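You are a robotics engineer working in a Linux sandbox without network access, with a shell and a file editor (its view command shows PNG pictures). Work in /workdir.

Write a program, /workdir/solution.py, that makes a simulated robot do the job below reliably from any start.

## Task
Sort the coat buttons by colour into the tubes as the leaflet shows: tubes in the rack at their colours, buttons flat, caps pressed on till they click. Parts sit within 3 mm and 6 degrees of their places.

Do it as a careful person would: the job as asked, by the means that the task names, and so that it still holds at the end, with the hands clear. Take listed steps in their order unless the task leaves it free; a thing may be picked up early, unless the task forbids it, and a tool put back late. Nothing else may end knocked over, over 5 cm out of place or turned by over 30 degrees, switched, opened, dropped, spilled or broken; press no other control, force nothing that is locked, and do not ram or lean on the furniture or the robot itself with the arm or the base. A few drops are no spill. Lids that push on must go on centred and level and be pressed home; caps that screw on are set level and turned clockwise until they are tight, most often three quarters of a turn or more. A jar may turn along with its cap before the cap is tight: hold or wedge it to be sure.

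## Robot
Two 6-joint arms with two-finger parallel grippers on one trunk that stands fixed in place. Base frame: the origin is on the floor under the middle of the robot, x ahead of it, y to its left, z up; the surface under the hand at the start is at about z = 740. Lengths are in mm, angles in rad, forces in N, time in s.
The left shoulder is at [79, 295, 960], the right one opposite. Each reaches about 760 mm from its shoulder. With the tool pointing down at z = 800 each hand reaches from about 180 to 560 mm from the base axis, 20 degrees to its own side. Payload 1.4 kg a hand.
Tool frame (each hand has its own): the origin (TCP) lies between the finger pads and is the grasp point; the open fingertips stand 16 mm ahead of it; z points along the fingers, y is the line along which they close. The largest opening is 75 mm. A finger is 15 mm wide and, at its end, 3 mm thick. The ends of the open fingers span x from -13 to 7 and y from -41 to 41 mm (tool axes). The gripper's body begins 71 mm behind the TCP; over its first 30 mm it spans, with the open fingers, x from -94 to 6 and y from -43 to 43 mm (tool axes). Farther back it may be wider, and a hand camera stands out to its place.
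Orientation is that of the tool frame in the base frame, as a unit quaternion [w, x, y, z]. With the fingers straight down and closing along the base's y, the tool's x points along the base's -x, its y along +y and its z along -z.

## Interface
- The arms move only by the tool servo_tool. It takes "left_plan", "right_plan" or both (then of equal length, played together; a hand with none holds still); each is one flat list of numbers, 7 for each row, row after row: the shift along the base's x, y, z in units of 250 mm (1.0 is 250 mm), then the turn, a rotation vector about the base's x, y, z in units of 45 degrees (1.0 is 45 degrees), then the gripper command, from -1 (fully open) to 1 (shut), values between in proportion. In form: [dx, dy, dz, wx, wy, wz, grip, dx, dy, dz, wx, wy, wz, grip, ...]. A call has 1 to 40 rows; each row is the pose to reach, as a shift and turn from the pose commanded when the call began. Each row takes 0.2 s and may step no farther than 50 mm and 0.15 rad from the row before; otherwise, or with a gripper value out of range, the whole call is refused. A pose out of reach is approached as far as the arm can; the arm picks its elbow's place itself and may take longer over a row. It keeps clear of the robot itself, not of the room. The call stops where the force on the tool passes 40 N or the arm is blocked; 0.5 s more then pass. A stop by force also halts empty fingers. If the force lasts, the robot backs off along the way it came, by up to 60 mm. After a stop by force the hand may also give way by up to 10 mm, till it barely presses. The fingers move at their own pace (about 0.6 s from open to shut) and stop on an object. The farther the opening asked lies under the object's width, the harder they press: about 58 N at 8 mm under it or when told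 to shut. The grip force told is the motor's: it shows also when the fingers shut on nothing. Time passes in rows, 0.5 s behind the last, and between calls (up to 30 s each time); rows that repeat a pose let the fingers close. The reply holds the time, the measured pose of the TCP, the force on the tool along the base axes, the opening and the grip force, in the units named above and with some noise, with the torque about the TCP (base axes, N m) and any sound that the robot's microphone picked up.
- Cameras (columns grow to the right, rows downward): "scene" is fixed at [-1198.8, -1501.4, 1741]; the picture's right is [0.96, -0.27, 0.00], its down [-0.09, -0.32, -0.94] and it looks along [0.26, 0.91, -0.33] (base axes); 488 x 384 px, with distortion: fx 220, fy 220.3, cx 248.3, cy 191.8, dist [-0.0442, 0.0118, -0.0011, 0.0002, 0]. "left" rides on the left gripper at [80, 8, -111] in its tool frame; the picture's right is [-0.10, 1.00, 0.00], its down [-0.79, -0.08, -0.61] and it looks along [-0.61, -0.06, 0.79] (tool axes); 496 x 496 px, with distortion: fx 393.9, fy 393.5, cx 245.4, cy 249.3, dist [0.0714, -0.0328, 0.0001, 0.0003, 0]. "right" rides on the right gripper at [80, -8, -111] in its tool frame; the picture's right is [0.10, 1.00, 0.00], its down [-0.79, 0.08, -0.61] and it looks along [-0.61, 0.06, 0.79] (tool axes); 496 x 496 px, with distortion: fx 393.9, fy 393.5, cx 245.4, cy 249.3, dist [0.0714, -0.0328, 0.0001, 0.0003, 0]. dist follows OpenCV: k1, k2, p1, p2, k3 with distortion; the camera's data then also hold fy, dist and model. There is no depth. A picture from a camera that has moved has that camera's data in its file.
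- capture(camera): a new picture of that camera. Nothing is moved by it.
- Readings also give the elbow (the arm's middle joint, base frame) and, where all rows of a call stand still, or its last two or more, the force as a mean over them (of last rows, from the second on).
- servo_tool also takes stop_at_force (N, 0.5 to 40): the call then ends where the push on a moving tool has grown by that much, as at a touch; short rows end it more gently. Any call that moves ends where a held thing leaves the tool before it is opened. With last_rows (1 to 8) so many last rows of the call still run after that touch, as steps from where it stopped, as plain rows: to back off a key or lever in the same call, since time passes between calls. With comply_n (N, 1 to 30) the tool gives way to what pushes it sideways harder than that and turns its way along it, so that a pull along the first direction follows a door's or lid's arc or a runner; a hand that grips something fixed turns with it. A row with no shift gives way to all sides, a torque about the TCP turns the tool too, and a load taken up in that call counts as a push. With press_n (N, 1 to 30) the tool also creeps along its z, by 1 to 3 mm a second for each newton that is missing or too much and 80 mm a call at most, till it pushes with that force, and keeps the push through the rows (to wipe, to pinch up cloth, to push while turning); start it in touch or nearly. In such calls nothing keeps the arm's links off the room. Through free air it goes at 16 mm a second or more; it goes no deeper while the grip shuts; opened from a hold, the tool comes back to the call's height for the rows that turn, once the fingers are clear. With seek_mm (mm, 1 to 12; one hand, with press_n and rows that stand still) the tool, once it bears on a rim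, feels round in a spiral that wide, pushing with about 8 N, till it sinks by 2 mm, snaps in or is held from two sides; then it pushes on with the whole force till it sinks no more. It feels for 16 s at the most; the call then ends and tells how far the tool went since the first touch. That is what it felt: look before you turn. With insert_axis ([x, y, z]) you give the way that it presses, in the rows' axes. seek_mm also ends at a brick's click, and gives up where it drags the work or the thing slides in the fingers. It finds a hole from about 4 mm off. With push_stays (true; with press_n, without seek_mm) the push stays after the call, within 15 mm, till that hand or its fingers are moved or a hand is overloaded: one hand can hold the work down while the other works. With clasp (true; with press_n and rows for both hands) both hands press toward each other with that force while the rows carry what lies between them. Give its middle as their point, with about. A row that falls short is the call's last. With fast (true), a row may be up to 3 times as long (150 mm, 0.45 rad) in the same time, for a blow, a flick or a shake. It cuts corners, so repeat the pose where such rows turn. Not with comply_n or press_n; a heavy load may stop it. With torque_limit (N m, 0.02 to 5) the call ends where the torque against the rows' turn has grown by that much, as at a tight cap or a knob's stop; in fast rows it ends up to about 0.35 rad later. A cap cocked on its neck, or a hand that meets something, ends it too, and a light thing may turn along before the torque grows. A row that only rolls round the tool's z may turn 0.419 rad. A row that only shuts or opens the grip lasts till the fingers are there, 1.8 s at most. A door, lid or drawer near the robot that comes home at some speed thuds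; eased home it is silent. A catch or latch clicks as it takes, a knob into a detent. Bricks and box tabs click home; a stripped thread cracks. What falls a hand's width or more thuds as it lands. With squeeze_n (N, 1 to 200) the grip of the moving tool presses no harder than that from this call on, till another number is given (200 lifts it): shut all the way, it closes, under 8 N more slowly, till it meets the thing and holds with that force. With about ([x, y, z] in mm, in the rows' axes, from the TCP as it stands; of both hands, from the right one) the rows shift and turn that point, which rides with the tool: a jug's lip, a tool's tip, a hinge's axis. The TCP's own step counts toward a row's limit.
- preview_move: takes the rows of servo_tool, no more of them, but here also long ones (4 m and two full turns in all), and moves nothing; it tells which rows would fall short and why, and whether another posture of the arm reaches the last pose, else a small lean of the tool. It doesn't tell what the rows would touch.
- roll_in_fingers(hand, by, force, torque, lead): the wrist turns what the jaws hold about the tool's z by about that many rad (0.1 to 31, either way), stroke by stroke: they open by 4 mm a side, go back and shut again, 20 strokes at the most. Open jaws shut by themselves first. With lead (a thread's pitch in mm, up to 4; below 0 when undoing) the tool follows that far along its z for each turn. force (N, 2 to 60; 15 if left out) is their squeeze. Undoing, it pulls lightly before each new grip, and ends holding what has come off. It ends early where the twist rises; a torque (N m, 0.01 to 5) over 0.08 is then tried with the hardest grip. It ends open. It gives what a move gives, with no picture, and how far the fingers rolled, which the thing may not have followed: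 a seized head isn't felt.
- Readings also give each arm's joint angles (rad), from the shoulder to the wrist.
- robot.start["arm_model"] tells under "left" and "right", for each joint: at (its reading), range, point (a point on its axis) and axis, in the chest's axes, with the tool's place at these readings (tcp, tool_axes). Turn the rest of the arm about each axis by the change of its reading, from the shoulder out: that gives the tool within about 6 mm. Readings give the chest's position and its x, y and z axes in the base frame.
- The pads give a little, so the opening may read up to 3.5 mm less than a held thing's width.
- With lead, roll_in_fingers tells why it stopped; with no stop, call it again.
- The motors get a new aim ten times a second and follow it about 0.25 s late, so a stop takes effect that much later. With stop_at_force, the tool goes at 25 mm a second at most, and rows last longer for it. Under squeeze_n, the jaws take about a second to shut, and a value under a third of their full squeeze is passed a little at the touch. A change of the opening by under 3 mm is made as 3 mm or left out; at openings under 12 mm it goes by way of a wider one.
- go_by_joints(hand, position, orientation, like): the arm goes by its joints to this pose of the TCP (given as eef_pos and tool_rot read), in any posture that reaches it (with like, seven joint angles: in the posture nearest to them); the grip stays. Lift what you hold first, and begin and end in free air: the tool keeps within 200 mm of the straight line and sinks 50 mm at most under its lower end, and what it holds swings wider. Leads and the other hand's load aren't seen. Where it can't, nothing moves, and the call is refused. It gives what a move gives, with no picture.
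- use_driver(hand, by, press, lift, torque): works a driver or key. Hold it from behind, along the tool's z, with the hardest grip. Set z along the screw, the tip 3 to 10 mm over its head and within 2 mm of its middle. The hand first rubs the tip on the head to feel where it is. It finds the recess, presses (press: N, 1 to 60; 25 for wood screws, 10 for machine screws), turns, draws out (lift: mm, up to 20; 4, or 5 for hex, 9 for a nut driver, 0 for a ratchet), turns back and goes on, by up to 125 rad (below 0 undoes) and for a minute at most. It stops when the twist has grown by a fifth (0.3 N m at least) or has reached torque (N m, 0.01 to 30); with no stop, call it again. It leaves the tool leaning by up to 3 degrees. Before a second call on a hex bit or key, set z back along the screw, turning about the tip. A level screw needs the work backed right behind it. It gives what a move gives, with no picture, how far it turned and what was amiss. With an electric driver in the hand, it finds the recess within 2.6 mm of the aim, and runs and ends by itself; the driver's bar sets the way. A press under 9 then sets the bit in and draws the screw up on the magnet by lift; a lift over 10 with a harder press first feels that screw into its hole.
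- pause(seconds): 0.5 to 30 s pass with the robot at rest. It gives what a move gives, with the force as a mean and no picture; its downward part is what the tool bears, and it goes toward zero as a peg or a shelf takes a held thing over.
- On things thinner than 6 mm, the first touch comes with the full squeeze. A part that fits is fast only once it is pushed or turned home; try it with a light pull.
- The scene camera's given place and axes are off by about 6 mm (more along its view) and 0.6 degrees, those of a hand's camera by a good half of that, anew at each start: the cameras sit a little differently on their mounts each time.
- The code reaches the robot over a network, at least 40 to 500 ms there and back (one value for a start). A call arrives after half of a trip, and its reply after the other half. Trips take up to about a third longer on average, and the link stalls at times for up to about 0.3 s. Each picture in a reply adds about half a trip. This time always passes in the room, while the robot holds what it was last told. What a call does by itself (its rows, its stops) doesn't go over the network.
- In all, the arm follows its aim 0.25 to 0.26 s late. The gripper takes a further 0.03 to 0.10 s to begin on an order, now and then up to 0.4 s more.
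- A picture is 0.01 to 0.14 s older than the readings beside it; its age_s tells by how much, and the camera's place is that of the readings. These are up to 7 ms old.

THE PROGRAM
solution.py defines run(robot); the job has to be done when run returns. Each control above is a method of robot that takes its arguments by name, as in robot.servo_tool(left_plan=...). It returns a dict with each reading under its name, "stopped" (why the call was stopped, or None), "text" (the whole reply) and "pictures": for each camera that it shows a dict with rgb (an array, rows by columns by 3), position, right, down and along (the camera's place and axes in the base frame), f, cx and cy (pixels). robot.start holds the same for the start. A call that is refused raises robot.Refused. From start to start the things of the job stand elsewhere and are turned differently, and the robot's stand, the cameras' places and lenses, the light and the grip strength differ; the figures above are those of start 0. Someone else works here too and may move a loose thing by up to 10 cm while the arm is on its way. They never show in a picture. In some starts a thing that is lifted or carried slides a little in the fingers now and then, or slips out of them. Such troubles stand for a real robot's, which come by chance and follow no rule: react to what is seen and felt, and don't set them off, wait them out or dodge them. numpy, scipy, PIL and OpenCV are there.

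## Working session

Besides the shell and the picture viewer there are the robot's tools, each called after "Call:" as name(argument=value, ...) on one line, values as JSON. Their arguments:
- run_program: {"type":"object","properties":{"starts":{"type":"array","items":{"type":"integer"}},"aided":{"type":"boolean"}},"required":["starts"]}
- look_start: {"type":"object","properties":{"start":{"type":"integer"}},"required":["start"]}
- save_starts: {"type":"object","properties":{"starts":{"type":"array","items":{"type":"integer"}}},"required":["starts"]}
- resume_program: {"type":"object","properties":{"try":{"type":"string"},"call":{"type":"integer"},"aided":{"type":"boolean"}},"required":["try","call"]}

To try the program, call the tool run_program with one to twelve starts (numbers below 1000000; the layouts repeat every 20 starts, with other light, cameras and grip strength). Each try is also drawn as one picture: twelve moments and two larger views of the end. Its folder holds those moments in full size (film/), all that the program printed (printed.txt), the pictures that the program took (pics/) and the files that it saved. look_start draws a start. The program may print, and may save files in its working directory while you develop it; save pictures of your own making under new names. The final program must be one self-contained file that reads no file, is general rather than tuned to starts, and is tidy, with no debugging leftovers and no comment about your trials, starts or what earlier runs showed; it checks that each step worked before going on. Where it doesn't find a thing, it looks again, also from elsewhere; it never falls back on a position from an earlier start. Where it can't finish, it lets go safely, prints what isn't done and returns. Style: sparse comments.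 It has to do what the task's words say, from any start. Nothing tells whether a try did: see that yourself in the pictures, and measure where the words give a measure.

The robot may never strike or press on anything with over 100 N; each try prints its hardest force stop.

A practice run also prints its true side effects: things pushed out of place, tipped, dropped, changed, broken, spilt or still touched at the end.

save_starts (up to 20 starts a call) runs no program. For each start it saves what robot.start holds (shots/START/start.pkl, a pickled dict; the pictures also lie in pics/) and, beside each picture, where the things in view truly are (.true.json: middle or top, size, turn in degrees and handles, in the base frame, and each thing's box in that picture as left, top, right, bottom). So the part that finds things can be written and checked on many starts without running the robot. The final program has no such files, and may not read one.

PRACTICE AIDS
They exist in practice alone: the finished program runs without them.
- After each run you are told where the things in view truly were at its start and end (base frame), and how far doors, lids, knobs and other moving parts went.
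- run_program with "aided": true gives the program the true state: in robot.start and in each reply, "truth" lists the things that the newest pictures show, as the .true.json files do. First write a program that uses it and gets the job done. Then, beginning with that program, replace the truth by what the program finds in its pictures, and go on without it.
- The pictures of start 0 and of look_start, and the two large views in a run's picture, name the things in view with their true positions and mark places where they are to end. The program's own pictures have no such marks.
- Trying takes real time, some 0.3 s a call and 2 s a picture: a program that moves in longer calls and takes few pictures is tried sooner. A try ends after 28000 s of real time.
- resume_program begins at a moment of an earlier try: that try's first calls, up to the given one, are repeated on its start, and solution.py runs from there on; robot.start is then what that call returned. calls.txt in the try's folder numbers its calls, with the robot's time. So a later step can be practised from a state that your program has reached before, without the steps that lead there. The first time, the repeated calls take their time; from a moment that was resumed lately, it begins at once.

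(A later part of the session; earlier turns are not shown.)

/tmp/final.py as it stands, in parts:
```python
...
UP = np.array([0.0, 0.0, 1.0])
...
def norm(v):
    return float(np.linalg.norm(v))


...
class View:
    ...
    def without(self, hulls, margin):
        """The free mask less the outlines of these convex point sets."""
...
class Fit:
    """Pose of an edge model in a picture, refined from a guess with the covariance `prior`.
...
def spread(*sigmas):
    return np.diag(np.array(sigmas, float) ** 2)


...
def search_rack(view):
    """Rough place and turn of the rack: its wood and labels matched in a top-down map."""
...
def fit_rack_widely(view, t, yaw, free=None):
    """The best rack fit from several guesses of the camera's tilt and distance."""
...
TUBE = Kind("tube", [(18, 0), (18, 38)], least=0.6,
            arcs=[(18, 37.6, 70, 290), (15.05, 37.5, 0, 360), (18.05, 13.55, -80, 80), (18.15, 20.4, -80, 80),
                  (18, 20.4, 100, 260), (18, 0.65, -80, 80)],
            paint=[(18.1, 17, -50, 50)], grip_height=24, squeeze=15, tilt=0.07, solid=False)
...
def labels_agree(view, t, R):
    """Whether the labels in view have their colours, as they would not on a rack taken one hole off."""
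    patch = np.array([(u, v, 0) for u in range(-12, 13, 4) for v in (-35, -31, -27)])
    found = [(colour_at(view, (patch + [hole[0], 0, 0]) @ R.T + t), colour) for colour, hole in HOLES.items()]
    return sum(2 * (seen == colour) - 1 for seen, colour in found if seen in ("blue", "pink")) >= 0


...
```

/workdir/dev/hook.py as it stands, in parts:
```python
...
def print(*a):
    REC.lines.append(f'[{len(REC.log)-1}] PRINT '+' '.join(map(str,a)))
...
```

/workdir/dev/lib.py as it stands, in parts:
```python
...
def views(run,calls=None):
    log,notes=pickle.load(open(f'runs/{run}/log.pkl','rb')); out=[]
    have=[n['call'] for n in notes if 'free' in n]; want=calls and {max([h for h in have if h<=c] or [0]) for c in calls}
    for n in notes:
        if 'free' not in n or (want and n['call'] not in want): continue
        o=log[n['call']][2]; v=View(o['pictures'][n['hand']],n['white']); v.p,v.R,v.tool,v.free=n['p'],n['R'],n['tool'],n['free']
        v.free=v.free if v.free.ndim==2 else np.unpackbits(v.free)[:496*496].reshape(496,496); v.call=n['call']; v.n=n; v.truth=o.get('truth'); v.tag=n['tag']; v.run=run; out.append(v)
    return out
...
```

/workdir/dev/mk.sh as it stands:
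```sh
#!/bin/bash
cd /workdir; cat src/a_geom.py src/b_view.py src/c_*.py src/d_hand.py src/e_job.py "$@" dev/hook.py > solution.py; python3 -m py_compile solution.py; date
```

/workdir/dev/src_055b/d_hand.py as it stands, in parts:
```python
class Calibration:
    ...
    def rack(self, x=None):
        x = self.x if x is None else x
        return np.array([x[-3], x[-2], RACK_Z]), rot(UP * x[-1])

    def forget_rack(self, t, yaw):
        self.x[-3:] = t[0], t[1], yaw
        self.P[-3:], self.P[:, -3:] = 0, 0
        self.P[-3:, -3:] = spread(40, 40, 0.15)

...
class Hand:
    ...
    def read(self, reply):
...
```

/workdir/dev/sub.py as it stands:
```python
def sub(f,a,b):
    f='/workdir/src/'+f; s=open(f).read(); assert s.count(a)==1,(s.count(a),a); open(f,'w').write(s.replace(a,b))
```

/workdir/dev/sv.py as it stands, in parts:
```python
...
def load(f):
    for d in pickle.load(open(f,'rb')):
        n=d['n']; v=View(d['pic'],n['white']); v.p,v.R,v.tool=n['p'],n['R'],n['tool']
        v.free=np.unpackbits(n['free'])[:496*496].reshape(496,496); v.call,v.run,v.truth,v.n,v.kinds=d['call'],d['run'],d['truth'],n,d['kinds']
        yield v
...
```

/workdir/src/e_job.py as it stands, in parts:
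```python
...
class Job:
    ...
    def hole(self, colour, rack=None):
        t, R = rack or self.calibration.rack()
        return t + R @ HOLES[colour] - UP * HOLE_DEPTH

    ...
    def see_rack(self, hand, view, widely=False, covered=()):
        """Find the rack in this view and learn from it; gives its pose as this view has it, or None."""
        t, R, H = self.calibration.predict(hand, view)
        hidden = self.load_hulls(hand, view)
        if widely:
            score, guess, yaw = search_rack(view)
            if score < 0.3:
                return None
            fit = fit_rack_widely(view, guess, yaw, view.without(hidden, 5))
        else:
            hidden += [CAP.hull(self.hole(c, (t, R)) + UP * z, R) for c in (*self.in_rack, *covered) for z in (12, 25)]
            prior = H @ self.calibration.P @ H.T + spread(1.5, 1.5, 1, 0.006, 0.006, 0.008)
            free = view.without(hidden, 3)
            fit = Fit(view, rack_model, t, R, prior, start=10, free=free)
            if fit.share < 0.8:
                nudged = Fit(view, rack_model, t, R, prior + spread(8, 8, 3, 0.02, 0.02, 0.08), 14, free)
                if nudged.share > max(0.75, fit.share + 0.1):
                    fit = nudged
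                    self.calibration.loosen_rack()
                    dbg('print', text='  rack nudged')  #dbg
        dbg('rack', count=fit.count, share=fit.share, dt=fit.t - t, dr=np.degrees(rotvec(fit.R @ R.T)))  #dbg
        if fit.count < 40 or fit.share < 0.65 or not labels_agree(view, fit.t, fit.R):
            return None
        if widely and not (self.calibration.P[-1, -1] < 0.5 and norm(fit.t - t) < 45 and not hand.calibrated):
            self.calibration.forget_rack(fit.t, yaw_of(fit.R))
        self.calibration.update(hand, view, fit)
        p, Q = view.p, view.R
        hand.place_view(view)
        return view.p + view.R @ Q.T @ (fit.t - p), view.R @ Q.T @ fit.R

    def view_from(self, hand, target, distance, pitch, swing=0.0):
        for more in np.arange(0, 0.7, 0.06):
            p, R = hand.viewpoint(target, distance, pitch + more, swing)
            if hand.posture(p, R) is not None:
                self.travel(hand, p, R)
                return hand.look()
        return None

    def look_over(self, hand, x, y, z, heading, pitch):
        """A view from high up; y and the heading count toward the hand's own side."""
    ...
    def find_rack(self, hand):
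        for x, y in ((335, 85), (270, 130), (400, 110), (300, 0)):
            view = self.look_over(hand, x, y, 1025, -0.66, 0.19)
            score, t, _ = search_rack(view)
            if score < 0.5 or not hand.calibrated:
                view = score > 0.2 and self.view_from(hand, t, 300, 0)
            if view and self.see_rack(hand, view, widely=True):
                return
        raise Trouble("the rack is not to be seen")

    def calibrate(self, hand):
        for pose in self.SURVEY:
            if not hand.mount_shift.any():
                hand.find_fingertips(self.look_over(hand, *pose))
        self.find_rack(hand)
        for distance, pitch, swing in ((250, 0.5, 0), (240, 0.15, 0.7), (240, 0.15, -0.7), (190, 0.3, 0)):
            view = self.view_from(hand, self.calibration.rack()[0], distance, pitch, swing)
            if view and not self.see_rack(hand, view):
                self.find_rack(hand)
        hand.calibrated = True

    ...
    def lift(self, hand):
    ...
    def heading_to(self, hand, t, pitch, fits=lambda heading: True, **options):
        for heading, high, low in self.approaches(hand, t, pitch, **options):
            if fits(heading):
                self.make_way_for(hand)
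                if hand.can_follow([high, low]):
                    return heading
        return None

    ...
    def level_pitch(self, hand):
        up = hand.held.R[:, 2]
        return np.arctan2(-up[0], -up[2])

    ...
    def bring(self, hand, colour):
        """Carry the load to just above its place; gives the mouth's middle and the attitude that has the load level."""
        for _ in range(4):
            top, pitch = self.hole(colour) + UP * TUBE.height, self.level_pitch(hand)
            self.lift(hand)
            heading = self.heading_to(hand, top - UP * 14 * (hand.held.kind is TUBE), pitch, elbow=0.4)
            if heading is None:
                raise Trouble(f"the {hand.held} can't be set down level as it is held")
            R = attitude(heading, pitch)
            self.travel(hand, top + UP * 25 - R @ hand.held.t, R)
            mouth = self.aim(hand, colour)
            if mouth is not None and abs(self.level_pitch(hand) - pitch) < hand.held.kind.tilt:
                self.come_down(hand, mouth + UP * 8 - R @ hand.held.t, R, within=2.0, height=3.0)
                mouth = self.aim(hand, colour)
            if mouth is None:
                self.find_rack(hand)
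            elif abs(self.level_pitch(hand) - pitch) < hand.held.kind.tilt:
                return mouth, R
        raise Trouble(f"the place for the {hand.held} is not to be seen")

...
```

```bash
cd /workdir && python3 - <<'E'
exec(open('dev/sub.py').read())
sub('e_job.py','''            fit = fit_rack_widely(view, guess, yaw, view.without(hidden, 5))
''','''            free = view.without(hidden, 5)
            fit = fit_rack_widely(view, guess, yaw, free)
''')
sub('e_job.py','''            if fit.share < 0.8:
                nudged = Fit(view, rack_model, t, R, prior + spread(8, 8, 3, 0.02, 0.02, 0.08), 14, free)
                if nudged.share > max(0.75, fit.share + 0.1):
''','''            if fit.share_outside_glare < 0.8:
                nudged = Fit(view, rack_model, t, R, prior + spread(8, 8, 3, 0.02, 0.02, 0.08), 14, free)
                if nudged.share_outside_glare > max(0.75, fit.share_outside_glare + 0.1) and nudged.share > fit.share:
''')
sub('e_job.py','''        if fit.count < 40 or fit.share < 0.65 or not labels_agree(view, fit.t, fit.R):
            return None
        if widely and not (self.calibration.P[-1, -1] < 0.5 and norm(fit.t - t) < 45 and not hand.calibrated):
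''','''        clear = fit.count >= 40 and fit.share > 0.3 and fit.share_outside_glare > 0.65
        if not (clear and labels_agree(view, fit.t, fit.R, free)):
            return None
        if widely and not (self.calibration.has_rack() and norm(fit.t - t) < 45 and not hand.calibrated):
''')
sub('e_job.py','''        for x, y in ((335, 85), (270, 130), (400, 110), (300, 0)):
            view = self.look_over(hand, x, y, 1025, -0.66, 0.19)
            score, t, _ = search_rack(view)
            if score < 0.5 or not hand.calibrated:
                view = score > 0.2 and self.view_from(hand, t, 300, 0)
            if view and self.see_rack(hand, view, widely=True):
                return
''','''        for x, y, swing in ((335, 85, 0), (270, 130, 0.7), (400, 110, -0.7), (300, 0, 0)):
            view = self.look_over(hand, x, y, 1025, -0.66, 0.19)
            score, t, _ = search_rack(view)
            if score < 0.25 and self.calibration.has_rack():
                view = self.view_from(hand, self.calibration.rack()[0], 300, 0, swing)
            elif score < 0.5 or not hand.calibrated:
                view = score > 0.2 and self.view_from(hand, t, 300, 0, swing)
            if view and (self.see_rack(hand, view, widely=True) or hand.calibrated and self.see_rack(hand, view)):
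                return
''')
sub('d_hand.py','''    def forget_rack(self, t, yaw):''','''    def has_rack(self):
        return self.P[-1, -1] < 0.5

    def forget_rack(self, t, yaw):''')
sub('e_job.py','''        for _ in range(4):
            top, pitch = self.hole(colour) + UP * TUBE.height, self.level_pitch(hand)
            self.lift(hand)
            heading = self.heading_to(hand, top - UP * 14 * (hand.held.kind is TUBE), pitch, elbow=0.4)
''','''        swings = self.SWINGS
        for _ in range(4):
            top, pitch = self.hole(colour) + UP * TUBE.height, self.level_pitch(hand)
            self.lift(hand)
            heading = self.heading_to(hand, top - UP * 14 * (hand.held.kind is TUBE), pitch, elbow=0.4, swings=swings)
''')
sub('e_job.py','''                self.find_rack(hand)
            elif abs(self.level_pitch''','''                self.find_rack(hand)
                swings = swings[3:] + swings[:3]  # glare differs with the heading
            elif abs(self.level_pitch''')
E
python3 dev/final.py /tmp/f.py; dev/mk.sh; sed -n 1,12p dev/sum.py; grep -c . runs/055_start520/calls.txt; for s in 520 526; do ls runs/055_start$s/pics/*.png | xargs -n1 basename | sort -n | awk '{printf "%s ", $0}' | sed 's/_left.png/L/g; s/_right.png/R/g' ; echo; done
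```

```text
once: ['__str__']
attrs never read: set()
lines 1834 long []
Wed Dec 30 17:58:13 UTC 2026
import sys,glob,pickle,re,numpy as np
for d in sorted(glob.glob(f'/workdir/runs/{sys.argv[1]}_start*'),key=lambda d:int(d.split('start')[-1])):
    try: L=open(d+'/dbg.txt').read().split('\n')
    except: print(d,'no dbg'); continue
    snaps=sum('HEARD' in l and 'snap' in l for l in L)
    bad=[l for l in L if re.search('TRUTH.* t([3-9]|[0-9][0-9]+)(;|$)',l)]
    print(d.split('/')[-1],'picks',sum(' pick ' in l for l in L),'relays',sum(' relay ' in l for l in L),'snaps',snaps,'notin',sum('NOT IN' in l for l in L),'wide',sum(' wide ' in l for l in L),'gone',sum('GONE' in l for l in L),'tilted',len(bad),re.sub(r"(; )?the \w+ cap has not clicked","",L[-2])[:130] if snaps==0 else L[-2][:130])
    out=[re.sub(r'PRINT Trouble: |HEARD ','',l)[:110] for l in L[:-2] if re.search('PRINT|STOP|HEARD|no plan',l) and 'snap' not in l]
    for l in out[:int(sys.argv[2]) if len(sys.argv)>2 else 8]: print('   ',l)
1329
000L 000R 000_scene.png 004L 006L 008L 011L 013L 015L 018L 020L 023L 025L 028L 031L 036R 038R 041R 043R 045R 048R 050R 053R 055R 058R 061R 065R 067R 070R 073R 078R 084R 087R 120L 124L 137L 142L 155L 158L 165R 168R 181R 184R 198R 201R 207R 210R 220R 225R 239R 242R 247R 251R 263R 266R 283R 286R 289L 291L 293L 299L 303L 312L 318L 324L 330L 335L 349L 352L 358L 362L 372L 378L 384L 387L 399L 402L 408L 413L 421L 428L 435L 438L 451L 454L 459L 464L 472L 479L 484L 487L 498L 516L 520L 526L 530L 539L 544L 549L 552L 566L 569L 574L 577L 588L 593L 598L 600L 615L 619L 625L 629L 641L 647L 652L 655L 672L 675L 680L 684L 693L 699L 705L 708L 720L 723L 729L 732L 742L 748L 753L 756L 768L 782L 786L 799L 803L 811L 833L 838L 862R 866R 875R 888R 893R 896R 905R 921R 925R 930L 935L 939L 947L 954L 977R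 981R 989R 998R 1003R 1009R 1024R 1027R 1032L 1038L 1042L 1049L 1054L 1077R 1081R 1089R 1099R 1105R 1110R 1113R 1123R 1126R 1130R 1135R 1139R 1166L 1169L 1178L 1181L 1191L 1197L 1222R 1225R 1234R 1236R 1249R 1258L 1287R 1290R 1300R 1302R 1307R 1313R 1337R 1340R 1352R 1355R 1366R 1372R 
000L 000R 000_scene.png 003L 006L 008L 011L 014L 016L 019L 021L 024L 026L 029L 031L 035L 040R 043R 045R 048R 050R 053R 055R 058R 060R 063R 065R 068R 071R 075R 078R 081R 084R 086R 089R 091R 094R 096R 102R 108R 125R 130R 161R 165R 171R 174R 184R 188R 201R 205R 211R 215R 226R 230R 242R 246R 252R 255R 257R 259R 262R 264R 266R 268R 270R 273R 278R 281R 292R 297R 307R 311R 314L 317L 319L 322L 327L 331L 340L 349L 354L 357L 368L 371L 376L 380L 391L 396L 402L 406L 420L 423L 428L 433L 445L 459L 462L 474L 482L 488L 491L 503L 522L 525L 530L 533L 545L 553L 559L 562L 578L 581L 586L 590L 599L 604L 610L 613L 629L 632L 637L 642L 652L 657L 663L 669L 675L 688L 691L 696L 700L 711L 719L 724L 727L 734L 752L 757L 762L 766L 775L 780L 785L 788L 799L 804L 808L 819L 826L 831L 837L 854L 857L 861L 866L 870L 885L 893L 918R 924R 934R 940R 945R 949R 977R 987R 996R 1006R 1026R 1045R 1070R 1076R 1097R 1101R 1109R 1114R 1119R 1122R 1131R 1134R 1139R 1143R 1153R 1167R 1173R 1176R 1189R 1192R 1197R 1201R 1211R 1214R 1223R 1229R 1255R 1258R 1271R 1276R 1288R 1294R 1317R 1321R 1334R 1337R 1346R 1352R 1372R 1375R 1385R 1388R 1401R 1408R 
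```

Call:
run_program(starts=[521,520,526,522], aided=true)

```text
start 521: the program ran to its end; ended at 1181 s after 1088 calls; force stops 0; side effects: none; picture: runs/057_start521/film.png
truly, at the start (base frame, mm): tube rack middle [380.0, 105.0, 752.0], turned 67.0 degrees; blue-banded tube middle [462.0, -172.0, 763.0], turned -108.0 degrees; coat button middle [357.0, 449.0, 747.0], turned -33.0 degrees; coat button middle [447.0, 399.0, 747.0], turned -84.0 degrees; coat button middle [305.0, 337.0, 747.0], turned -85.0 degrees; coat button middle [477.0, 458.0, 747.0], turned -42.0 degrees; coat button middle [332.0, 392.0, 747.0], turned -46.0 degrees; coat button middle [424.0, 340.0, 747.0], turned -5.0 degrees; coat button middle [303.0, 448.0, 747.0], turned -31.0 degrees; coat button middle [388.0, 397.0, 747.0], turned -42.0 degrees; coat button middle [477.0, 345.0, 747.0], turned -43.0 degrees; cream-banded tube middle [393.0, -150.0, 763.0], turned -108.0 degrees; coat button middle [419.0, 454.0, 747.0], turned -66.0 degrees; coat button middle [365.0, 336.0, 747.0], turned -87.0 degrees; tube cap middle [372.0, -218.0, 751.0], turned -108.0 degrees; tube cap middle [509.0, -261.0, 751.0], turned -108.0 degrees
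truly, at the end (base frame, mm): tube rack middle [380.0, 106.0, 752.0], turned 67.0 degrees; yellow-banded tube middle [361.0, 78.0, 771.0], turned -90.0 degrees; pink-banded tube middle [387.0, 138.0, 771.0], turned -66.0 degrees; coat button middle [388.0, 139.0, 765.0], turned -83.0 degrees; cream-banded tube middle [412.0, 199.0, 771.0], turned -71.0 degrees; coat button middle [411.0, 199.0, 759.0], turned -120.0 degrees; tube cap middle [361.0, 78.0, 788.0], turned -59.0 degrees; tube cap middle [387.0, 138.0, 788.0], turned -89.0 degrees; tube cap middle [412.0, 199.0, 788.0], turned -23.0 degrees; leaflet middle [646.0, 173.0, 873.0], turned -90.0 degrees; coat button tray middle [390.0, 396.0, 746.0], turned -88.0 degrees; tube tray middle [417.0, -195.0, 746.0], turned -108.0 degrees

start 520: the program ran to its end; ended at 1250 s after 1194 calls; force stops 0; side effects: none; picture: runs/057_start520/film.png
truly, at the start (base frame, mm): tube rack middle [520.0, 23.0, 752.0], turned -86.0 degrees; coat button middle [359.0, 248.0, 747.0], turned -89.0 degrees; yellow-banded tube middle [374.0, -247.0, 763.0], turned -91.0 degrees; coat button middle [538.0, 356.0, 747.0], turned -46.0 degrees; coat button middle [389.0, 301.0, 747.0], turned -50.0 degrees; coat button middle [477.0, 243.0, 747.0], turned -10.0 degrees; coat button middle [365.0, 359.0, 747.0], turned -36.0 degrees; coat button middle [446.0, 302.0, 747.0], turned -46.0 degrees; cream-banded tube middle [446.0, -249.0, 763.0], turned -91.0 degrees; coat button middle [481.0, 357.0, 747.0], turned -70.0 degrees; coat button middle [418.0, 243.0, 747.0], turned -91.0 degrees; tube cap middle [444.0, -320.0, 751.0], turned -91.0 degrees; tube cap middle [588.0, -323.0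, 751.0], turned -91.0 degrees; tube cap middle [372.0, -318.0, 751.0], turned -91.0 degrees; tube cap middle [516.0, -321.0, 751.0], turned -91.0 degrees; tube tray middle [481.0, -285.0, 746.0], turned -91.0 degrees
truly, at the end (base frame, mm): tube rack middle [521.0, 23.0, 752.0], turned -86.0 degrees; blue-banded tube middle [520.0, 122.0, 771.0], turned -15.0 degrees; yellow-banded tube middle [525.0, 55.0, 771.0], turned -63.0 degrees; coat button middle [525.0, 57.0, 759.0], turned -107.0 degrees; coat button middle [526.0, 55.0, 765.0], turned -30.0 degrees; pink-banded tube middle [530.0, -10.0, 771.0], turned -63.0 degrees; coat button middle [529.0, -9.0, 765.0], turned -99.0 degrees; coat button middle [530.0, -11.0, 771.0], turned -82.0 degrees; coat button middle [531.0, -10.0, 759.0], turned -72.0 degrees; cream-banded tube middle [535.0, -76.0, 771.0], turned -74.0 degrees; coat button middle [535.0, -76.0, 765.0], turned -158.0 degrees; coat button middle [535.0, -76.0, 759.0], turned -164.0 degrees; tube cap middle [520.0, 122.0, 788.0], turned -4.0 degrees; tube cap middle [525.0, 55.0, 788.0], turned -51.0 degrees; tube cap middle [535.0, -76.0, 788.0], turned -63.0 degrees; coat button tray middle [450.0, 297.0, 746.0], turned -93.0 degrees

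start 526: the program ran to its end; ended at 1590 s after 1248 calls; force stops 0; side effects: none; picture: runs/057_start526/film.png
truly, at the start (base frame, mm): tube rack middle [380.0, -101.0, 752.0], turned -27.0 degrees; blue-banded tube middle [564.0, -367.0, 763.0], turned -106.0 degrees; coat button middle [395.0, 235.0, 747.0], turned -55.0 degrees; coat button middle [460.0, 156.0, 747.0], turned -106.0 degrees; yellow-banded tube middle [425.0, -328.0, 763.0], turned -106.0 degrees; coat button middle [509.0, 199.0, 747.0], turned -63.0 degrees; coat button middle [350.0, 192.0, 747.0], turned -68.0 degrees; coat button middle [416.0, 110.0, 747.0], turned -27.0 degrees; coat button middle [345.0, 255.0, 747.0], turned -53.0 degrees; coat button middle [405.0, 175.0, 747.0], turned -64.0 degrees; coat button middle [467.0, 94.0, 747.0], turned -65.0 degrees; cream-banded tube middle [495.0, -347.0, 763.0], turned -106.0 degrees; coat button middle [454.0, 217.0, 747.0], turned -88.0 degrees; coat button middle [360.0, 128.0, 747.0], turned -109.0 degrees; tube cap middle [476.0, -416.0, 751.0], turned -106.0 degrees; tube cap middle [614.0, -454.0, 751.0], turned -106.0 degrees
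truly, at the end (base frame, mm): tube rack middle [380.0, -101.0, 752.0], turned -27.0 degrees; coat button middle [472.0, -140.0, 759.0], turned -149.0 degrees; tube cap middle [472.0, -141.0, 788.0], turned -70.0 degrees; coat button tray middle [408.0, 175.0, 746.0], turned -109.0 degrees; tube tray middle [520.0, -392.0, 746.0], turned -106.0 degrees

start 522: the program ran to its end; ended at 1701 s after 1308 calls; force stops 0; side effects: none; picture: runs/057_start522/film.png
truly, at the start (base frame, mm): tube rack middle [507.0, 105.0, 752.0], turned -24.0 degrees; blue-banded tube middle [557.0, -127.0, 763.0], turned -73.0 degrees; coat button middle [432.0, 400.0, 747.0], turned -5.0 degrees; coat button middle [535.0, 397.0, 747.0], turned -56.0 degrees; coat button middle [438.0, 276.0, 747.0], turned -57.0 degrees; yellow-banded tube middle [419.0, -168.0, 763.0], turned -73.0 degrees; coat button middle [533.0, 463.0, 747.0], turned -14.0 degrees; pink-banded tube middle [626.0, -106.0, 763.0], turned -73.0 degrees; coat button middle [483.0, 368.0, 747.0], turned -14.0 degrees; coat button middle [586.0, 362.0, 747.0], turned -16.0 degrees; cream-banded tube middle [488.0, -148.0, 763.0], turned -73.0 degrees; coat button middle [484.0, 433.0, 747.0], turned -38.0 degrees; tube cap middle [509.0, -216.0, 751.0], turned -73.0 degrees; tube cap middle [647.0, -174.0, 751.0], turned -73.0 degrees; tube cap middle [440.0, -236.0, 751.0], turned -73.0 degrees; tube cap middle [578.0, -195.0, 751.0], turned -73.0 degrees
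truly, at the end (base frame, mm): tube rack middle [508.0, 104.0, 752.0], turned -24.0 degrees; cream-banded tube middle [602.0, 70.0, 771.0], turned -20.0 degrees; coat button middle [602.0, 68.0, 765.0], turned -81.0 degrees; coat button middle [602.0, 71.0, 759.0], turned -80.0 degrees; tube cap middle [542.0, 96.0, 788.0], turned -12.0 degrees; tube cap middle [602.0, 70.0, 788.0], turned -15.0 degrees; coat button tray middle [496.0, 373.0, 746.0], turned -59.0 degrees
```

```bash
cd /workdir && cp dev/final_055.py /tmp/keep_final_055.py; python3 dev/sum.py 057; grep -n "rack n\|check share\|count \|  cap \|nudged" runs/057_start521/dbg.txt | cut -c1-110 | awk 'NR<=75'
```

```text
057_start520 picks 24 relays 4 snaps 4 notin 0 wide 5 gone 1 tilted 0 [1194] PRINT Done.
057_start521 picks 22 relays 1 snaps 4 notin 2 wide 5 gone 0 tilted 0 [1088] PRINT Done.
    [316] STOP stopped in row 5 (left hand): the held thing left the tool; the commanded pose is now the measured 
    [318] the fingers did not get hold of the blue button
057_start522 picks 24 relays 4 snaps 4 notin 4 wide 5 gone 1 tilted 0 [1308] PRINT Done.
057_start526 picks 21 relays 1 snaps 4 notin 6 wide 5 gone 0 tilted 6 [1248] PRINT Done.
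    [548] STOP stopped in row 1 (left hand): the held thing left the tool; the commanded pose is now the measured 
    [550] the yellow button slipped out of the fingers
    [624] STOP stopped in row 2 (left hand): the held thing left the tool; the commanded pose is now the measured 
    [626] the fingers did not get hold of the yellow button
    [799] STOP stopped in row 1 (left hand): the held thing left the tool; the commanded pose is now the measured 
    [801] the pink button slipped out of the fingers
2:[15]   rack n 553 share 0.91 dt [384.0  99.1   0.9] dr [-2.2 -1.1 66.4]
3:[21]   rack n 401 share 0.92 dt [-0.9 -2.3  0.6] dr [-0.2  0.1 -0.4]
5:[36]   rack n 155 share 0.35 dt [244.5 -25.5  -8.5] dr [   6.9    2.8 -158.1]
6:[42]   rack n 124 share 0.28 dt [248.3 -35.9   8.7] dr [   9.3   -3.0 -166.1]
7:[46]   rack n 265 share 0.53 dt [ 6.9 21.6 12.3] dr [ 3.3 -2.1 -0.5]
8:[48]   rack n 268 share 0.57 dt [-0.2  0.1 -1.0] dr [ 0.3  0.1 -0.2]
9:[50]   rack n 313 share 0.72 dt [-0.4 -0.2  0.5] dr [-0.1  0.4  0.0]
10:[52]   rack n 297 share 0.62 dt [-0.1 -0.2 -0.3] dr [ 0.1  0.3 -0.0]
11:[55]   rack n 334 share 0.76 dt [ 1.2 -0.2  0.6] dr [ 0.2  0.1 -0.2]
18:[87]   rack n 192 share 0.54 dt [-0.7 -1.1 -0.9] dr [-0.0  0.1  0.3]
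21:[94]   rack n 160 share 0.55 dt [-0.1  0.4  1.4] dr [0.0 0.1 0.0]
25:[104]   rack n 137 share 0.55 dt [-0.6 -0.1  0.1] dr [-0.2  0.1  0.1]
28:[107]   rack n 227 share 0.54 dt [-1.3  0.2  0.7] dr [-0.0 -0.0  0.2]
29:[107]   check share 0.95
36:[126]   rack n 183 share 0.66 dt [ 0.2 -0.2 -0.1] dr [-0.1  0.0  0.1]
39:[130]   rack n 198 share 0.68 dt [-0.1  0.1  0.7] dr [0.0 0.0 0.0]
43:[136]   rack n 193 share 0.70 dt [-0.3 -0.2  0.2] dr [0.0 0.0 0.0]
48:[151]   rack n 220 share 0.80 dt [-0.2 -0.1 -0.1] dr [-0.0  0.0 -0.0]
51:[154]   rack n 203 share 0.55 dt [ 0.8 -0.3  0.6] dr [ 0.1 -0.0  0.0]
52:[154]   check share 0.94
59:[173]   rack n 112 share 0.64 dt [0.1 0.7 0.1] dr [ 0.0  0.0 -0.1]
63:[176]   rack n 102 share 0.62 dt [-1.0 -0.3  0.2] dr [-0.0  0.0 -0.2]
67:[189]   rack n 140 share 0.81 dt [-0.8  0.0 -0.4] dr [-0.1  0.2 -0.2]
70:[193]   rack n 182 share 0.75 dt [-0.6  1.0  0.6] dr [0.1 0.0 0.1]
71:[193]   check share 0.96
88:[230]   check share 0.70
100:[274]   rack n 94 share 0.85 dt [-0.5 -0.9  0.3] dr [-0.1  0.0 -0.1]
109:[294]   count 1 [ 0.0 53.5] attempt 0
140:[365]   count 2 [ 0.4 68.6] attempt 0
162:[432]   count 3 [66.9 72.8] attempt 0
182:[481]   count 1 [ 0.0 71.5] attempt 0
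202:[533]   count 2 [-0.2 75.9] attempt 0
223:[584]   count 3 [31.9 80.2] attempt 0
242:[640]   count 1 [ 0.0 54.1] attempt 0
261:[686]   count 2 [10.5 81.5] attempt 0
281:[731]   count 3 [-1.2 79.4] attempt 0
299:[779]   count 1 [ 0.0 73.5] attempt 0
319:[822]   count 2 [-0.3 94.7] attempt 0
326:[840]   rack n 131 share 0.58 dt [-0.0  0.3  0.2] dr [-0.1  0.1  0.3]
329:[843]   rack n 105 share 0.50 dt [ 0.3 -0.2 -0.1] dr [-0.0  0.1 -0.0]
333:[850]   rack n 113 share 0.57 dt [ 0.4  0.2 -0.0] dr [-0.0  0.1  0.1]
337:[857]   cap [-0.3  0.6  0.6] tilt [0.4 0.9] share 0.80
348:[897]   rack n 126 share 0.66 dt [ 1.2 -0.6 -0.4] dr [-0.0  0.0 -0.1]
351:[899]   rack n 112 share 0.61 dt [ 0.2 -0.2 -0.2] dr [-0.0  0.0  0.0]
355:[908]   rack n 122 share 0.67 dt [-0.2  0.7  0.2] dr [-0.1  0.1 -0.0]
359:[915]   cap [0.0 0.6 0.3] tilt [-0.4  1.0] share 0.80
373:[951]   rack n 62 share 0.51 dt [-0.5  0.3  0.5] dr [ 0.0  0.0 -0.1]
377:[958]   rack n 78 share 0.62 dt [-0.1 -0.5 -0.3] dr [-0.0  0.0 -0.2]
382:[968]   rack n 97 share 0.75 dt [-0.1  0.1 -0.1] dr [ 0.0  0.1 -0.3]
386:[976]   cap [-0.4  0.1  0.7] tilt [0.3 0.6] share 0.77
416:[1067]   cap [-1.1  0.7  0.8] tilt [0.5 0.2] share 0.83
```

```bash
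cd /workdir && grep -n "TRUTH" runs/057_start526/dbg.txt | cut -c1-200; echo; grep -h "rack n" runs/0[2-5]*/dbg.txt | python3 -c "
import sys,re
r=[]
for l in sys.stdin:
    m=re.search(r'n (\d+) share (\S+) dt \[(.*?)\] dr \[(.*?)\]',l); dt=[float(x) for x in m[3].split()]; c=int(l[1:l.index(']')])
    if (dt[0]**2+dt[1]**2)**.5>60 and (c>30 or float(m[2])<.8): r.append((float(m[2]),int(m[1]),c,dt))
print(sorted(r))"
cat > /tmp/t.py <<'E'
exec(open('dev/lib.py').read())
for v in views('057_start521',[36,42,46]):
    s,g,y=search_rack(v); f=fit_rack_widely(v,g,y,v.free); print(v.call,s,f.count,f.share,f.share_outside_glare,labels_agree(v,f.t,f.R,v.free),f.t)
E
python3 /tmp/t.py
```

```text
19:[112]   TRUTH tube 294 -52 771 t0
33:[150]   TRUTH tube 353 -82 771 t0
53:[210]   TRUTH tube 411 -111 771 t0
70:[255]   TRUTH tube 470 -141 771 t0
90:[309]   TRUTH tube 294 -52 771 t0; button 293 -53 759 t180
110:[356]   TRUTH tube 294 -52 771 t0; button 294 -53 765 t0; button 294 -53 759 t180
128:[422]   TRUTH tube 294 -52 771 t0; button 294 -53 765 t0; button 294 -52 771 t0; button 294 -53 759 t180
157:[508]   TRUTH tube 352 -81 771 t0; button 352 -82 759 t0
176:[555]   TRUTH tube 348 -83 818 t12; button 349 -85 806 t12; button 348 -84 812 t12
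178:[558]   TRUTH tube 352 -85 821 t12; button 355 -86 809 t12; button 353 -85 815 t12
180:[561]   TRUTH tube 349 -82 817 t11; button 349 -84 805 t11; button 349 -83 811 t11
189:[601]   TRUTH tube 352 -81 771 t0; button 352 -82 759 t0; button 351 -81 765 t0
219:[677]   TRUTH tube 352 -81 771 t0; button 352 -82 759 t0; button 351 -81 765 t0; button 352 -80 771 t0
245:[764]   TRUTH tube 411 -111 771 t0; button 411 -113 759 t0
264:[806]   TRUTH tube 412 -111 771 t0; button 412 -111 765 t0; button 413 -111 759 t0
282:[851]   TRUTH tube 412 -111 771 t0; button 411 -110 765 t0; button 413 -111 759 t0; button 411 -112 771 t0
312:[949]   TRUTH tube 470 -141 771 t0; button 471 -140 759 t0
331:[1002]   TRUTH tube 470 -141 771 t0; button 471 -140 759 t0; button 471 -141 765 t0

36 0.44176339285714283 155 0.34675615212527966 0.35714285714285715 True [614.58  78.06 755.55]
42 0.32845982142857144 124 0.2831050228310502 0.33787465940054495 True [618.41  67.66 772.73]
46 0.41042400905064175 265 0.5268389662027833 0.7300275482093664 True [376.97 125.17 776.34]Traceback (most recent call last):
  File "<string>", line 5, in <module>
    m=re.search(r'n (\d+) share (\S+) dt \[(.*?)\] dr \[(.*?)\]',l); dt=[float(x) for x in m[3].split()]; c=int(l[1:l.index(']')])
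                                                                                           ~^^^
TypeError: 'NoneType' object is not subscriptable
```

```bash
cd /workdir && awk -F'[][]' '$2>=530 && $2<=602' runs/057_start526/dbg.txt | cut -c1-190; cat dev/calls.py; python3 dev/calls.py 057_start526 544 566; cat dev/show.py
```

```text
[530]   grip miss [ 1.2 -0.3  0.9] width 26.5
[531]   lies x -1.8 z -0.1 clearance 2.8
[536]   held [-0.1  0.1  0.0]
[536]   aim off [ 0.1  0.3 29.4]
[539]   held [-0.2 -0.2  0.0]
[539]   aim off [-0.7  0.3  9.7]
[548] STOP stopped in row 1 (left hand): the held thing left the tool; the commanded pose is now the measured one
[548] OUT []
[549] SLIP at [361.8 -78.5 799.4]
[550] PRINT Trouble: the yellow button slipped out of the fingers
[555]   count 2 [-3.8 -6.1] attempt 1
[555]   TRUTH tube 348 -83 818 t12; button 349 -85 806 t12; button 348 -84 812 t12
[558]   count 2 [-4.9 -6.1] attempt 2
[558]   TRUTH tube 352 -85 821 t12; button 355 -86 809 t12; button 353 -85 815 t12
[561]   count 2 [-4.7 -5.7] attempt 3
[561]   TRUTH tube 349 -82 817 t11; button 349 -84 805 t11; button 349 -83 811 t11
[582]     sink 13.6 13.5 10.9 9.4 6.8 4.4 1.4 2.0 2.1 1.7 0.8 -0.2 | xy [-0.3 -0.0] worst [0.3 0.0] N 1.8
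[582]   stir [-0.3 -0.0 -0.2] touch -0.2
[584]   stir [-0.3  5.8 -0.7] touch -1.0
[587]   stir [ 4.6 -1.1  0.1] touch -0.5
[590]   stir [-0.3 -6.4 -0.2] touch -5.4
[592]   stir [-4.4  0.5 -0.5] touch -3.3
[595]   stir [-0.7  0.8 -0.5] touch -0.5
[601]   count 2 [ 0.9 39.8] attempt 1
[601]   TRUTH tube 352 -81 771 t0; button 352 -82 759 t0; button 351 -81 765 t0
import pickle,numpy as np,sys
np.set_printoptions(suppress=True,precision=1)
log,notes=pickle.load(open(f'/workdir/runs/{sys.argv[1]}/log.pkl','rb'))
for i in range(int(sys.argv[2]),int(sys.argv[3])+1):
    n,kw,o=log[i]
    if n!='servo_tool': print(i,n); continue
    h='left' if 'left_plan' in kw else 'right'; pl=kw[h+'_plan']
    print(i,h[0],o[h+'_eef_pos'],o[h+'_width'],len(pl)//7,np.array(pl[-7:-4])*250,'F',o[h+'_contact_force'])
544 l [352.5, -80.8, 811.8] 26.2 1 [ 0.2  0.6 -2.8] F [-0.3, -0.1, 1.4]
545 l [352.8, -81.2, 810.8] 26.2 1 [ 0.1  0.2 -2. ] F [0.5, -0.6, 1.6]
546 l [352.8, -81.1, 809.9] 26.2 1 [-0.2  0.8 -2.1] F [2.0, -3.1, 3.9]
547 l [353.6, -80.7, 809.8] 26.2 1 [-0.1  0.5 -2. ] F [2.2, -3.1, 4.7]
548 l [351.1, -80.1, 803.2] 0.0 1 [ 0.   0.8 -1.9] F [1.7, -2.2, 1.2]
549 l [351.4, -79.9, 803.3] 0.0 3 [0. 0. 0.] F [-0.6, 0.2, -0.1]
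550 l [351.9, -79.7, 803.4] 20.8 3 [0. 0. 0.] F [-0.3, 0.3, 0.5]
551 l [349.6, -76.5, 843.4] 20.8 3 [-0.2  0.6 52.3] F [-2.8, 4.2, -1.3]
552 go_by_joints
553 l [346.8, -72.5, 846.1] 21.1 7 [-1.1  4.8 -1.1] F [4.0, -5.8, -1.2]
554 l [349.6, -74.7, 848.4] 21.1 1 [ 3.6 -1.6  3.1] F [2.3, -3.4, -1.0]
555 capture
556 l [347.3, -80.2, 856.1] 21.1 11 [-6.9 -4.2 -3.4] F [-1.7, 3.2, -0.5]
557 l [345.8, -81.1, 850.8] 21.1 1 [ -2.3   0.4 -11.8] F [-0.1, -0.5, 1.0]
558 capture
559 l [348.9, -74.5, 848.3] 21.1 11 [ 6.1  5.7 12. ] F [1.0, -1.2, -0.5]
560 l [350.4, -73.5, 847.7] 21.3 1 [ 2.   0.7 -1.2] F [2.5, -2.5, -0.4]
561 capture
562 preview_move
563 l [351.6, -76.6, 858.2] 21.3 6 [-1.6 -2.3  1.5] F [-0.6, 0.6, 0.4]
564 l [347.8, -75.4, 830.8] 21.3 2 [ -2.7   1.2 -30.6] F [-2.2, 3.2, 0.8]
565 capture
566 l [347.2, -75.3, 828.5] 0.0 5 [0. 0. 0.] F [0.2, 0.6, 1.6]
exec(open('dev/lib.py').read())
# show.py size cols run:call[:crop] ...
size,cols=int(sys.argv[1]),int(sys.argv[2]); ims=[]; C={}
for a in sys.argv[3:]:
    r,c,*k=a.split(':'); V=C.get(r) or views(r,[int(b.split(':')[1]) for b in sys.argv[3:] if b.startswith(r+':')]); C[r]=V
    v=[v for v in V if v.call<=int(c)][-1]; im=np.uint8(v.rgb).copy()
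    cs,_=cv2.findContours(v.free,cv2.RETR_LIST,cv2.CHAIN_APPROX_NONE); cv2.drawContours(im,cs,-1,(0,255,0),1)
    if k:
        u=v.project(v.tool[0]+v.tool[1]@[3,0,16]).astype(int); h=int(k[0]); im=np.pad(im,((h,h),(h,h),(0,0)))[u[1]:u[1]+2*h,u[0]:u[0]+2*h]
    im=cv2.resize(im,(size,size),interpolation=cv2.INTER_AREA if size<im.shape[0] else cv2.INTER_CUBIC); cv2.putText(im,f'{r[-7:]}:{v.call}',(3,14),0,.5,(255,0,0),1); ims.append(im)
sheet(ims,cols)
```

```bash
cd /workdir && cat > /tmp/t.py <<'E'
import pickle,glob,numpy as np,gc
W=[]
for f in sorted(glob.glob('/workdir/runs/0[3-5][2347]_start*/log.pkl')):
    log,_=pickle.load(open(f,'rb')); last={'left':-1,'right':-1}
    for i,(n,kw,o) in enumerate(log):
        if n!='servo_tool': continue
        h='left' if 'left_plan' in kw else 'right'; pl=np.array(kw[h+'_plan']).reshape(-1,7); g=pl[-1,6]
        if last[h]==1 and g<1 and np.abs(pl[:,:6]).max()<1e-6:
            want=(1-g)*37.5; W.append((round(o[h+'_width']-want,1),round(want),f.split('/')[-2],i))
        last[h]=g
    del log; gc.collect()
W.sort(); print(len(W),W[:14],W[-3:],np.median([w[0] for w in W]))
E
python3 /tmp/t.py | sed 's/np.float64//g'; grep -h "rack n" runs/0[2-5]*/dbg.txt | python3 -c "
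import sys,re
r=[]
for l in sys.stdin:
    m=re.search(r'\[(\d+)\].* n (\d+) share (\S+) dt \[(.*?)\]',l)
    if not m: continue
    dt=[float(x) for x in m[4].split()]; c=int(m[1])
    if (dt[0]**2+dt[1]**2)**.5>60 and (c>30 or float(m[3])<.8): r.append((float(m[3]),int(m[2]),c,dt))
print(sorted(r))"
```

```text
813 [((-19.2), 40, '057_start526', 550), ((-0.6), 40, '033_start52', 920), ((-0.6), 40, '034_start40', 883), ((-0.6), 40, '034_start57', 587), ((-0.6), 40, '034_start57', 709), ((-0.6), 40, '034_start57', 764), ((-0.6), 40, '034_start57', 952), ((-0.6), 40, '034_start58', 299), ((-0.6), 40, '042_start124', 322), ((-0.6), 40, '042_start124', 507), ((-0.6), 40, '042_start163', 260), ((-0.6), 40, '042_start163', 267), ((-0.6), 40, '042_start167', 289), ((-0.6), 40, '042_start167', 336)] [((0.7), 55, '042_start166', 982), ((0.7), 55, '042_start166', 1092), ((0.7), 55, '042_start166', 1150)] 0.0
[(0.28, 124, 42, [248.3, -35.9, 8.7]), (0.35, 155, 36, [244.5, -25.5, -8.5]), (0.75, 470, 19, [364.5, 49.0, 0.2]), (0.76, 366, 13, [463.0, 10.9, -7.1]), (0.78, 400, 17, [326.2, -83.9, 1.3]), (0.79, 376, 17, [462.1, 9.9, -5.3])]
```

```bash
cd /workdir && for d in runs/0[2-5]*_start*; do [ -f $d/dbg.txt ] || continue; n=$(grep -c "count [123]" $d/dbg.txt); f=$(grep -E "TRUTH.* t1[67][0-9]|TRUTH.* t180" $d/dbg.txt | head -1 | cut -c1-120); [ $n -gt 5 ] && echo "$(basename $d) $n $(grep -c TRUTH $d/dbg.txt) $f"; done; awk -F'[][]' '$2>=272 && $2<=310' runs/057_start526/dbg.txt | cut -c1-190; python3 -c "
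import json;j=json.load(open('shots/521/pics/000_left.true.json'));print(str(j)[:1500])"
```

```text
021_start10 9 13 
023_start10 10 14 
023_start14 11 15 
023_start3 11 15 
023_start6 11 15 
024_start11 12 27 
024_start15 11 26 
024_start8 11 26 
024_start9 12 27 [562]   TRUTH tube 377 -42 771 t0; button 378 -42 759 t0; button 376 -43 765 t180
025_start20 12 16 
025_start21 11 15 [607]   TRUTH tube 412 199 771 t0; button 412 199 759 t180
025_start22 11 15 
025_start24 11 15 
025_start25 11 15 
025_start27 9 12 
025_start32 11 15 [691]   TRUTH tube 434 -6 771 t0; button 433 -6 765 t180; button 435 -6 759 t0
025_start33 15 18 
026_start23 12 16 
026_start25 11 15 
026_start26 11 15 
026_start27 13 17 
026_start28 11 15 
026_start29 11 15 [284]   TRUTH tube 506 -70 771 t0; button 506 -68 759 t180
027_start23 11 15 
027_start27 11 15 
027_start29 8 11 
027_start30 11 15 [419]   TRUTH tube 516 143 771 t0; button 516 144 759 t0; button 516 143 765 t180
027_start31 11 15 
027_start34 11 15 
027_start35 11 15 
028_start29 11 15 
028_start30 11 15 
028_start34 11 15 [903]   TRUTH tube 428 -72 771 t0; button 429 -72 759 t0; button 427 -73 765 t180
028_start36 11 15 
028_start37 11 15 
028_start38 12 16 [1094]   TRUTH tube 464 -111 771 t0; button 465 -111 759 t180; button 464 -112 765 t0
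033_start33 11 15 
033_start38 11 15 
033_start39 11 15 
033_start45 11 15 [702]   TRUTH tube 457 -94 771 t0; button 456 -93 759 t180
033_start52 11 15 
033_start56 11 15 
034_start40 11 15 
034_start41 11 15 
034_start46 11 15 
034_start50 13 17 
034_start53 12 16 
034_start57 12 16 [589]   TRUTH tube 532 -38 771 t0; button 532 -38 771 t180; button 533 -38 759 t0; button 534 -38 765 t0
034_start58 15 19 
042_start100 11 15 
042_start122 12 16 
042_start124 11 15 
042_start163 12 16 
042_start166 12 16 
042_start167 10 14 
042_start42 11 16 
042_start57 11 15 
043_start100 11 15 
043_start124 11 15 
043_start126 12 16 [1458]   TRUTH tube 412 -110 771 t0; button 412 -111 759 t0; button 411 -111 771 t180; button 413 -110 765 t0
043_start152 11 15 
043_start158 11 15 
043_start167 11 15 
043_start61 11 15 
043_start69 11 15 
050_start1 12 51 
050_start7 14 74 [2555]   TRUTH button 300 54 767 t180
052_start7 15 15 
057_start520 11 15 
057_start521 11 15 
057_start522 11 15 
057_start526 14 18 [309]   TRUTH tube 294 -52 771 t0; button 293 -53 759 t180
[274]   see blue button blue [-0.5 -0.5  0.0] z 743.8
[282]     sink 8.7 7.3 4.9 2.7 -0.0 -1.1 -1.2 -1.3 | xy [-0.3 -0.0] worst [0.3 0.2] N 5.9
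[282]   floor -1.3
[283]   see blue button blue [ 0.3 -1.8  0.0] z 742.4
[286]   rest [ 0.1  0.8 -0.2] [ 0.4  0.7 -0.4]
[287]   grip miss [ 1.3  0.3 -0.2] width 26.5
[288]   lies x -2.9 z -1.5 clearance 1.7
[293]   rack n 204 share 0.99 dt [-1.8 -2.0  1.1] dr [-0.1  0.0 -0.4]
[293]   held [-0.1 -0.1  0.0]
[293]   aim off [-4.4  1.5 23.8]
[296]   held [-0.1 -0.0  0.0]
[296]   aim off [ 0.2 -1.0  9.1]
[304]     sink 9.1 7.2 4.2 2.6 1.7 -0.8 -2.0 -2.2 -2.4 | xy [-0.3  0.1] worst [0.5 0.1] N 4.7
[306]   held [-0.1 -0.1  0.0]
[306]   aim off [-1.6 -0.4 -1.9]
[309]   count 1 [ 0.0 20.7] attempt 0
[309]   TRUTH tube 294 -52 771 t0; button 293 -53 759 t180
{'time_s': 0.0, 'things': [{'name': 'tube rack', 'centre': [380.0, 105.0, 752.0], 'size': [280.0, 80.0, 24.0], 'yaw': 67.0, 'tilt': 0, 'foot_top_z': [740.0, 764.0], 'box': [-7, 95, 130, 224]}, {'name': 'blue-banded tube', 'centre': [462.0, -172.0, 763.0], 'size': [36.0, 36.0, 38.0], 'yaw': -108.0, 'tilt': 0, 'foot_top_z': [744.0, 782.0]}, {'name': 'coat button', 'centre': [357.0, 449.0, 747.0], 'size': [28.0, 28.0, 6.0], 'yaw': -33.0, 'tilt': 0, 'foot_top_z': [744.0, 750.0], 'box': [349, 42, 389, 84]}, {'name': 'coat button', 'centre': [447.0, 399.0, 747.0], 'size': [28.0, 28.0, 6.0], 'yaw': -84.0, 'tilt': 0, 'foot_top_z': [744.0, 750.0], 'box': [288, 162, 319, 192]}, {'name': 'coat button', 'centre': [305.0, 337.0, 747.0], 'size': [28.0, 28.0, 6.0], 'yaw': -85.0, 'tilt': 0, 'foot_top_z': [744.0, 750.0], 'box': [193, -2, 233, 23]}, {'name': 'coat button', 'centre': [477.0, 458.0, 747.0], 'size': [28.0, 28.0, 6.0], 'yaw': -42.0, 'tilt': 0, 'foot_top_z': [744.0, 750.0], 'box': [364, 186, 381, 204]}, {'name': 'coat button', 'centre': [332.0, 392.0, 747.0], 'size': [28.0, 28.0, 6.0], 'yaw': -46.0, 'tilt': 0, 'foot_top_z': [744.0,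 750.0], 'box': [273, 11, 312, 56]}, {'name': 'coat button', 'centre': [424.0, 340.0, 747.0], 'size': [28.0, 28.0, 6.0], 'yaw': -5.0, 'tilt': 0, 'foot_top_z': [744.0, 750.0], 'box': [221, 143, 253, 174]}, {'name': 'coat button', 'centre': [303.0, 448.0, 747.0], 'size': [28.0, 28.0, 6.0], 'yaw': -31.0, 'tilt': 0, 'foot_top_z': [744.0, 750.0], 'box': [361, 
```

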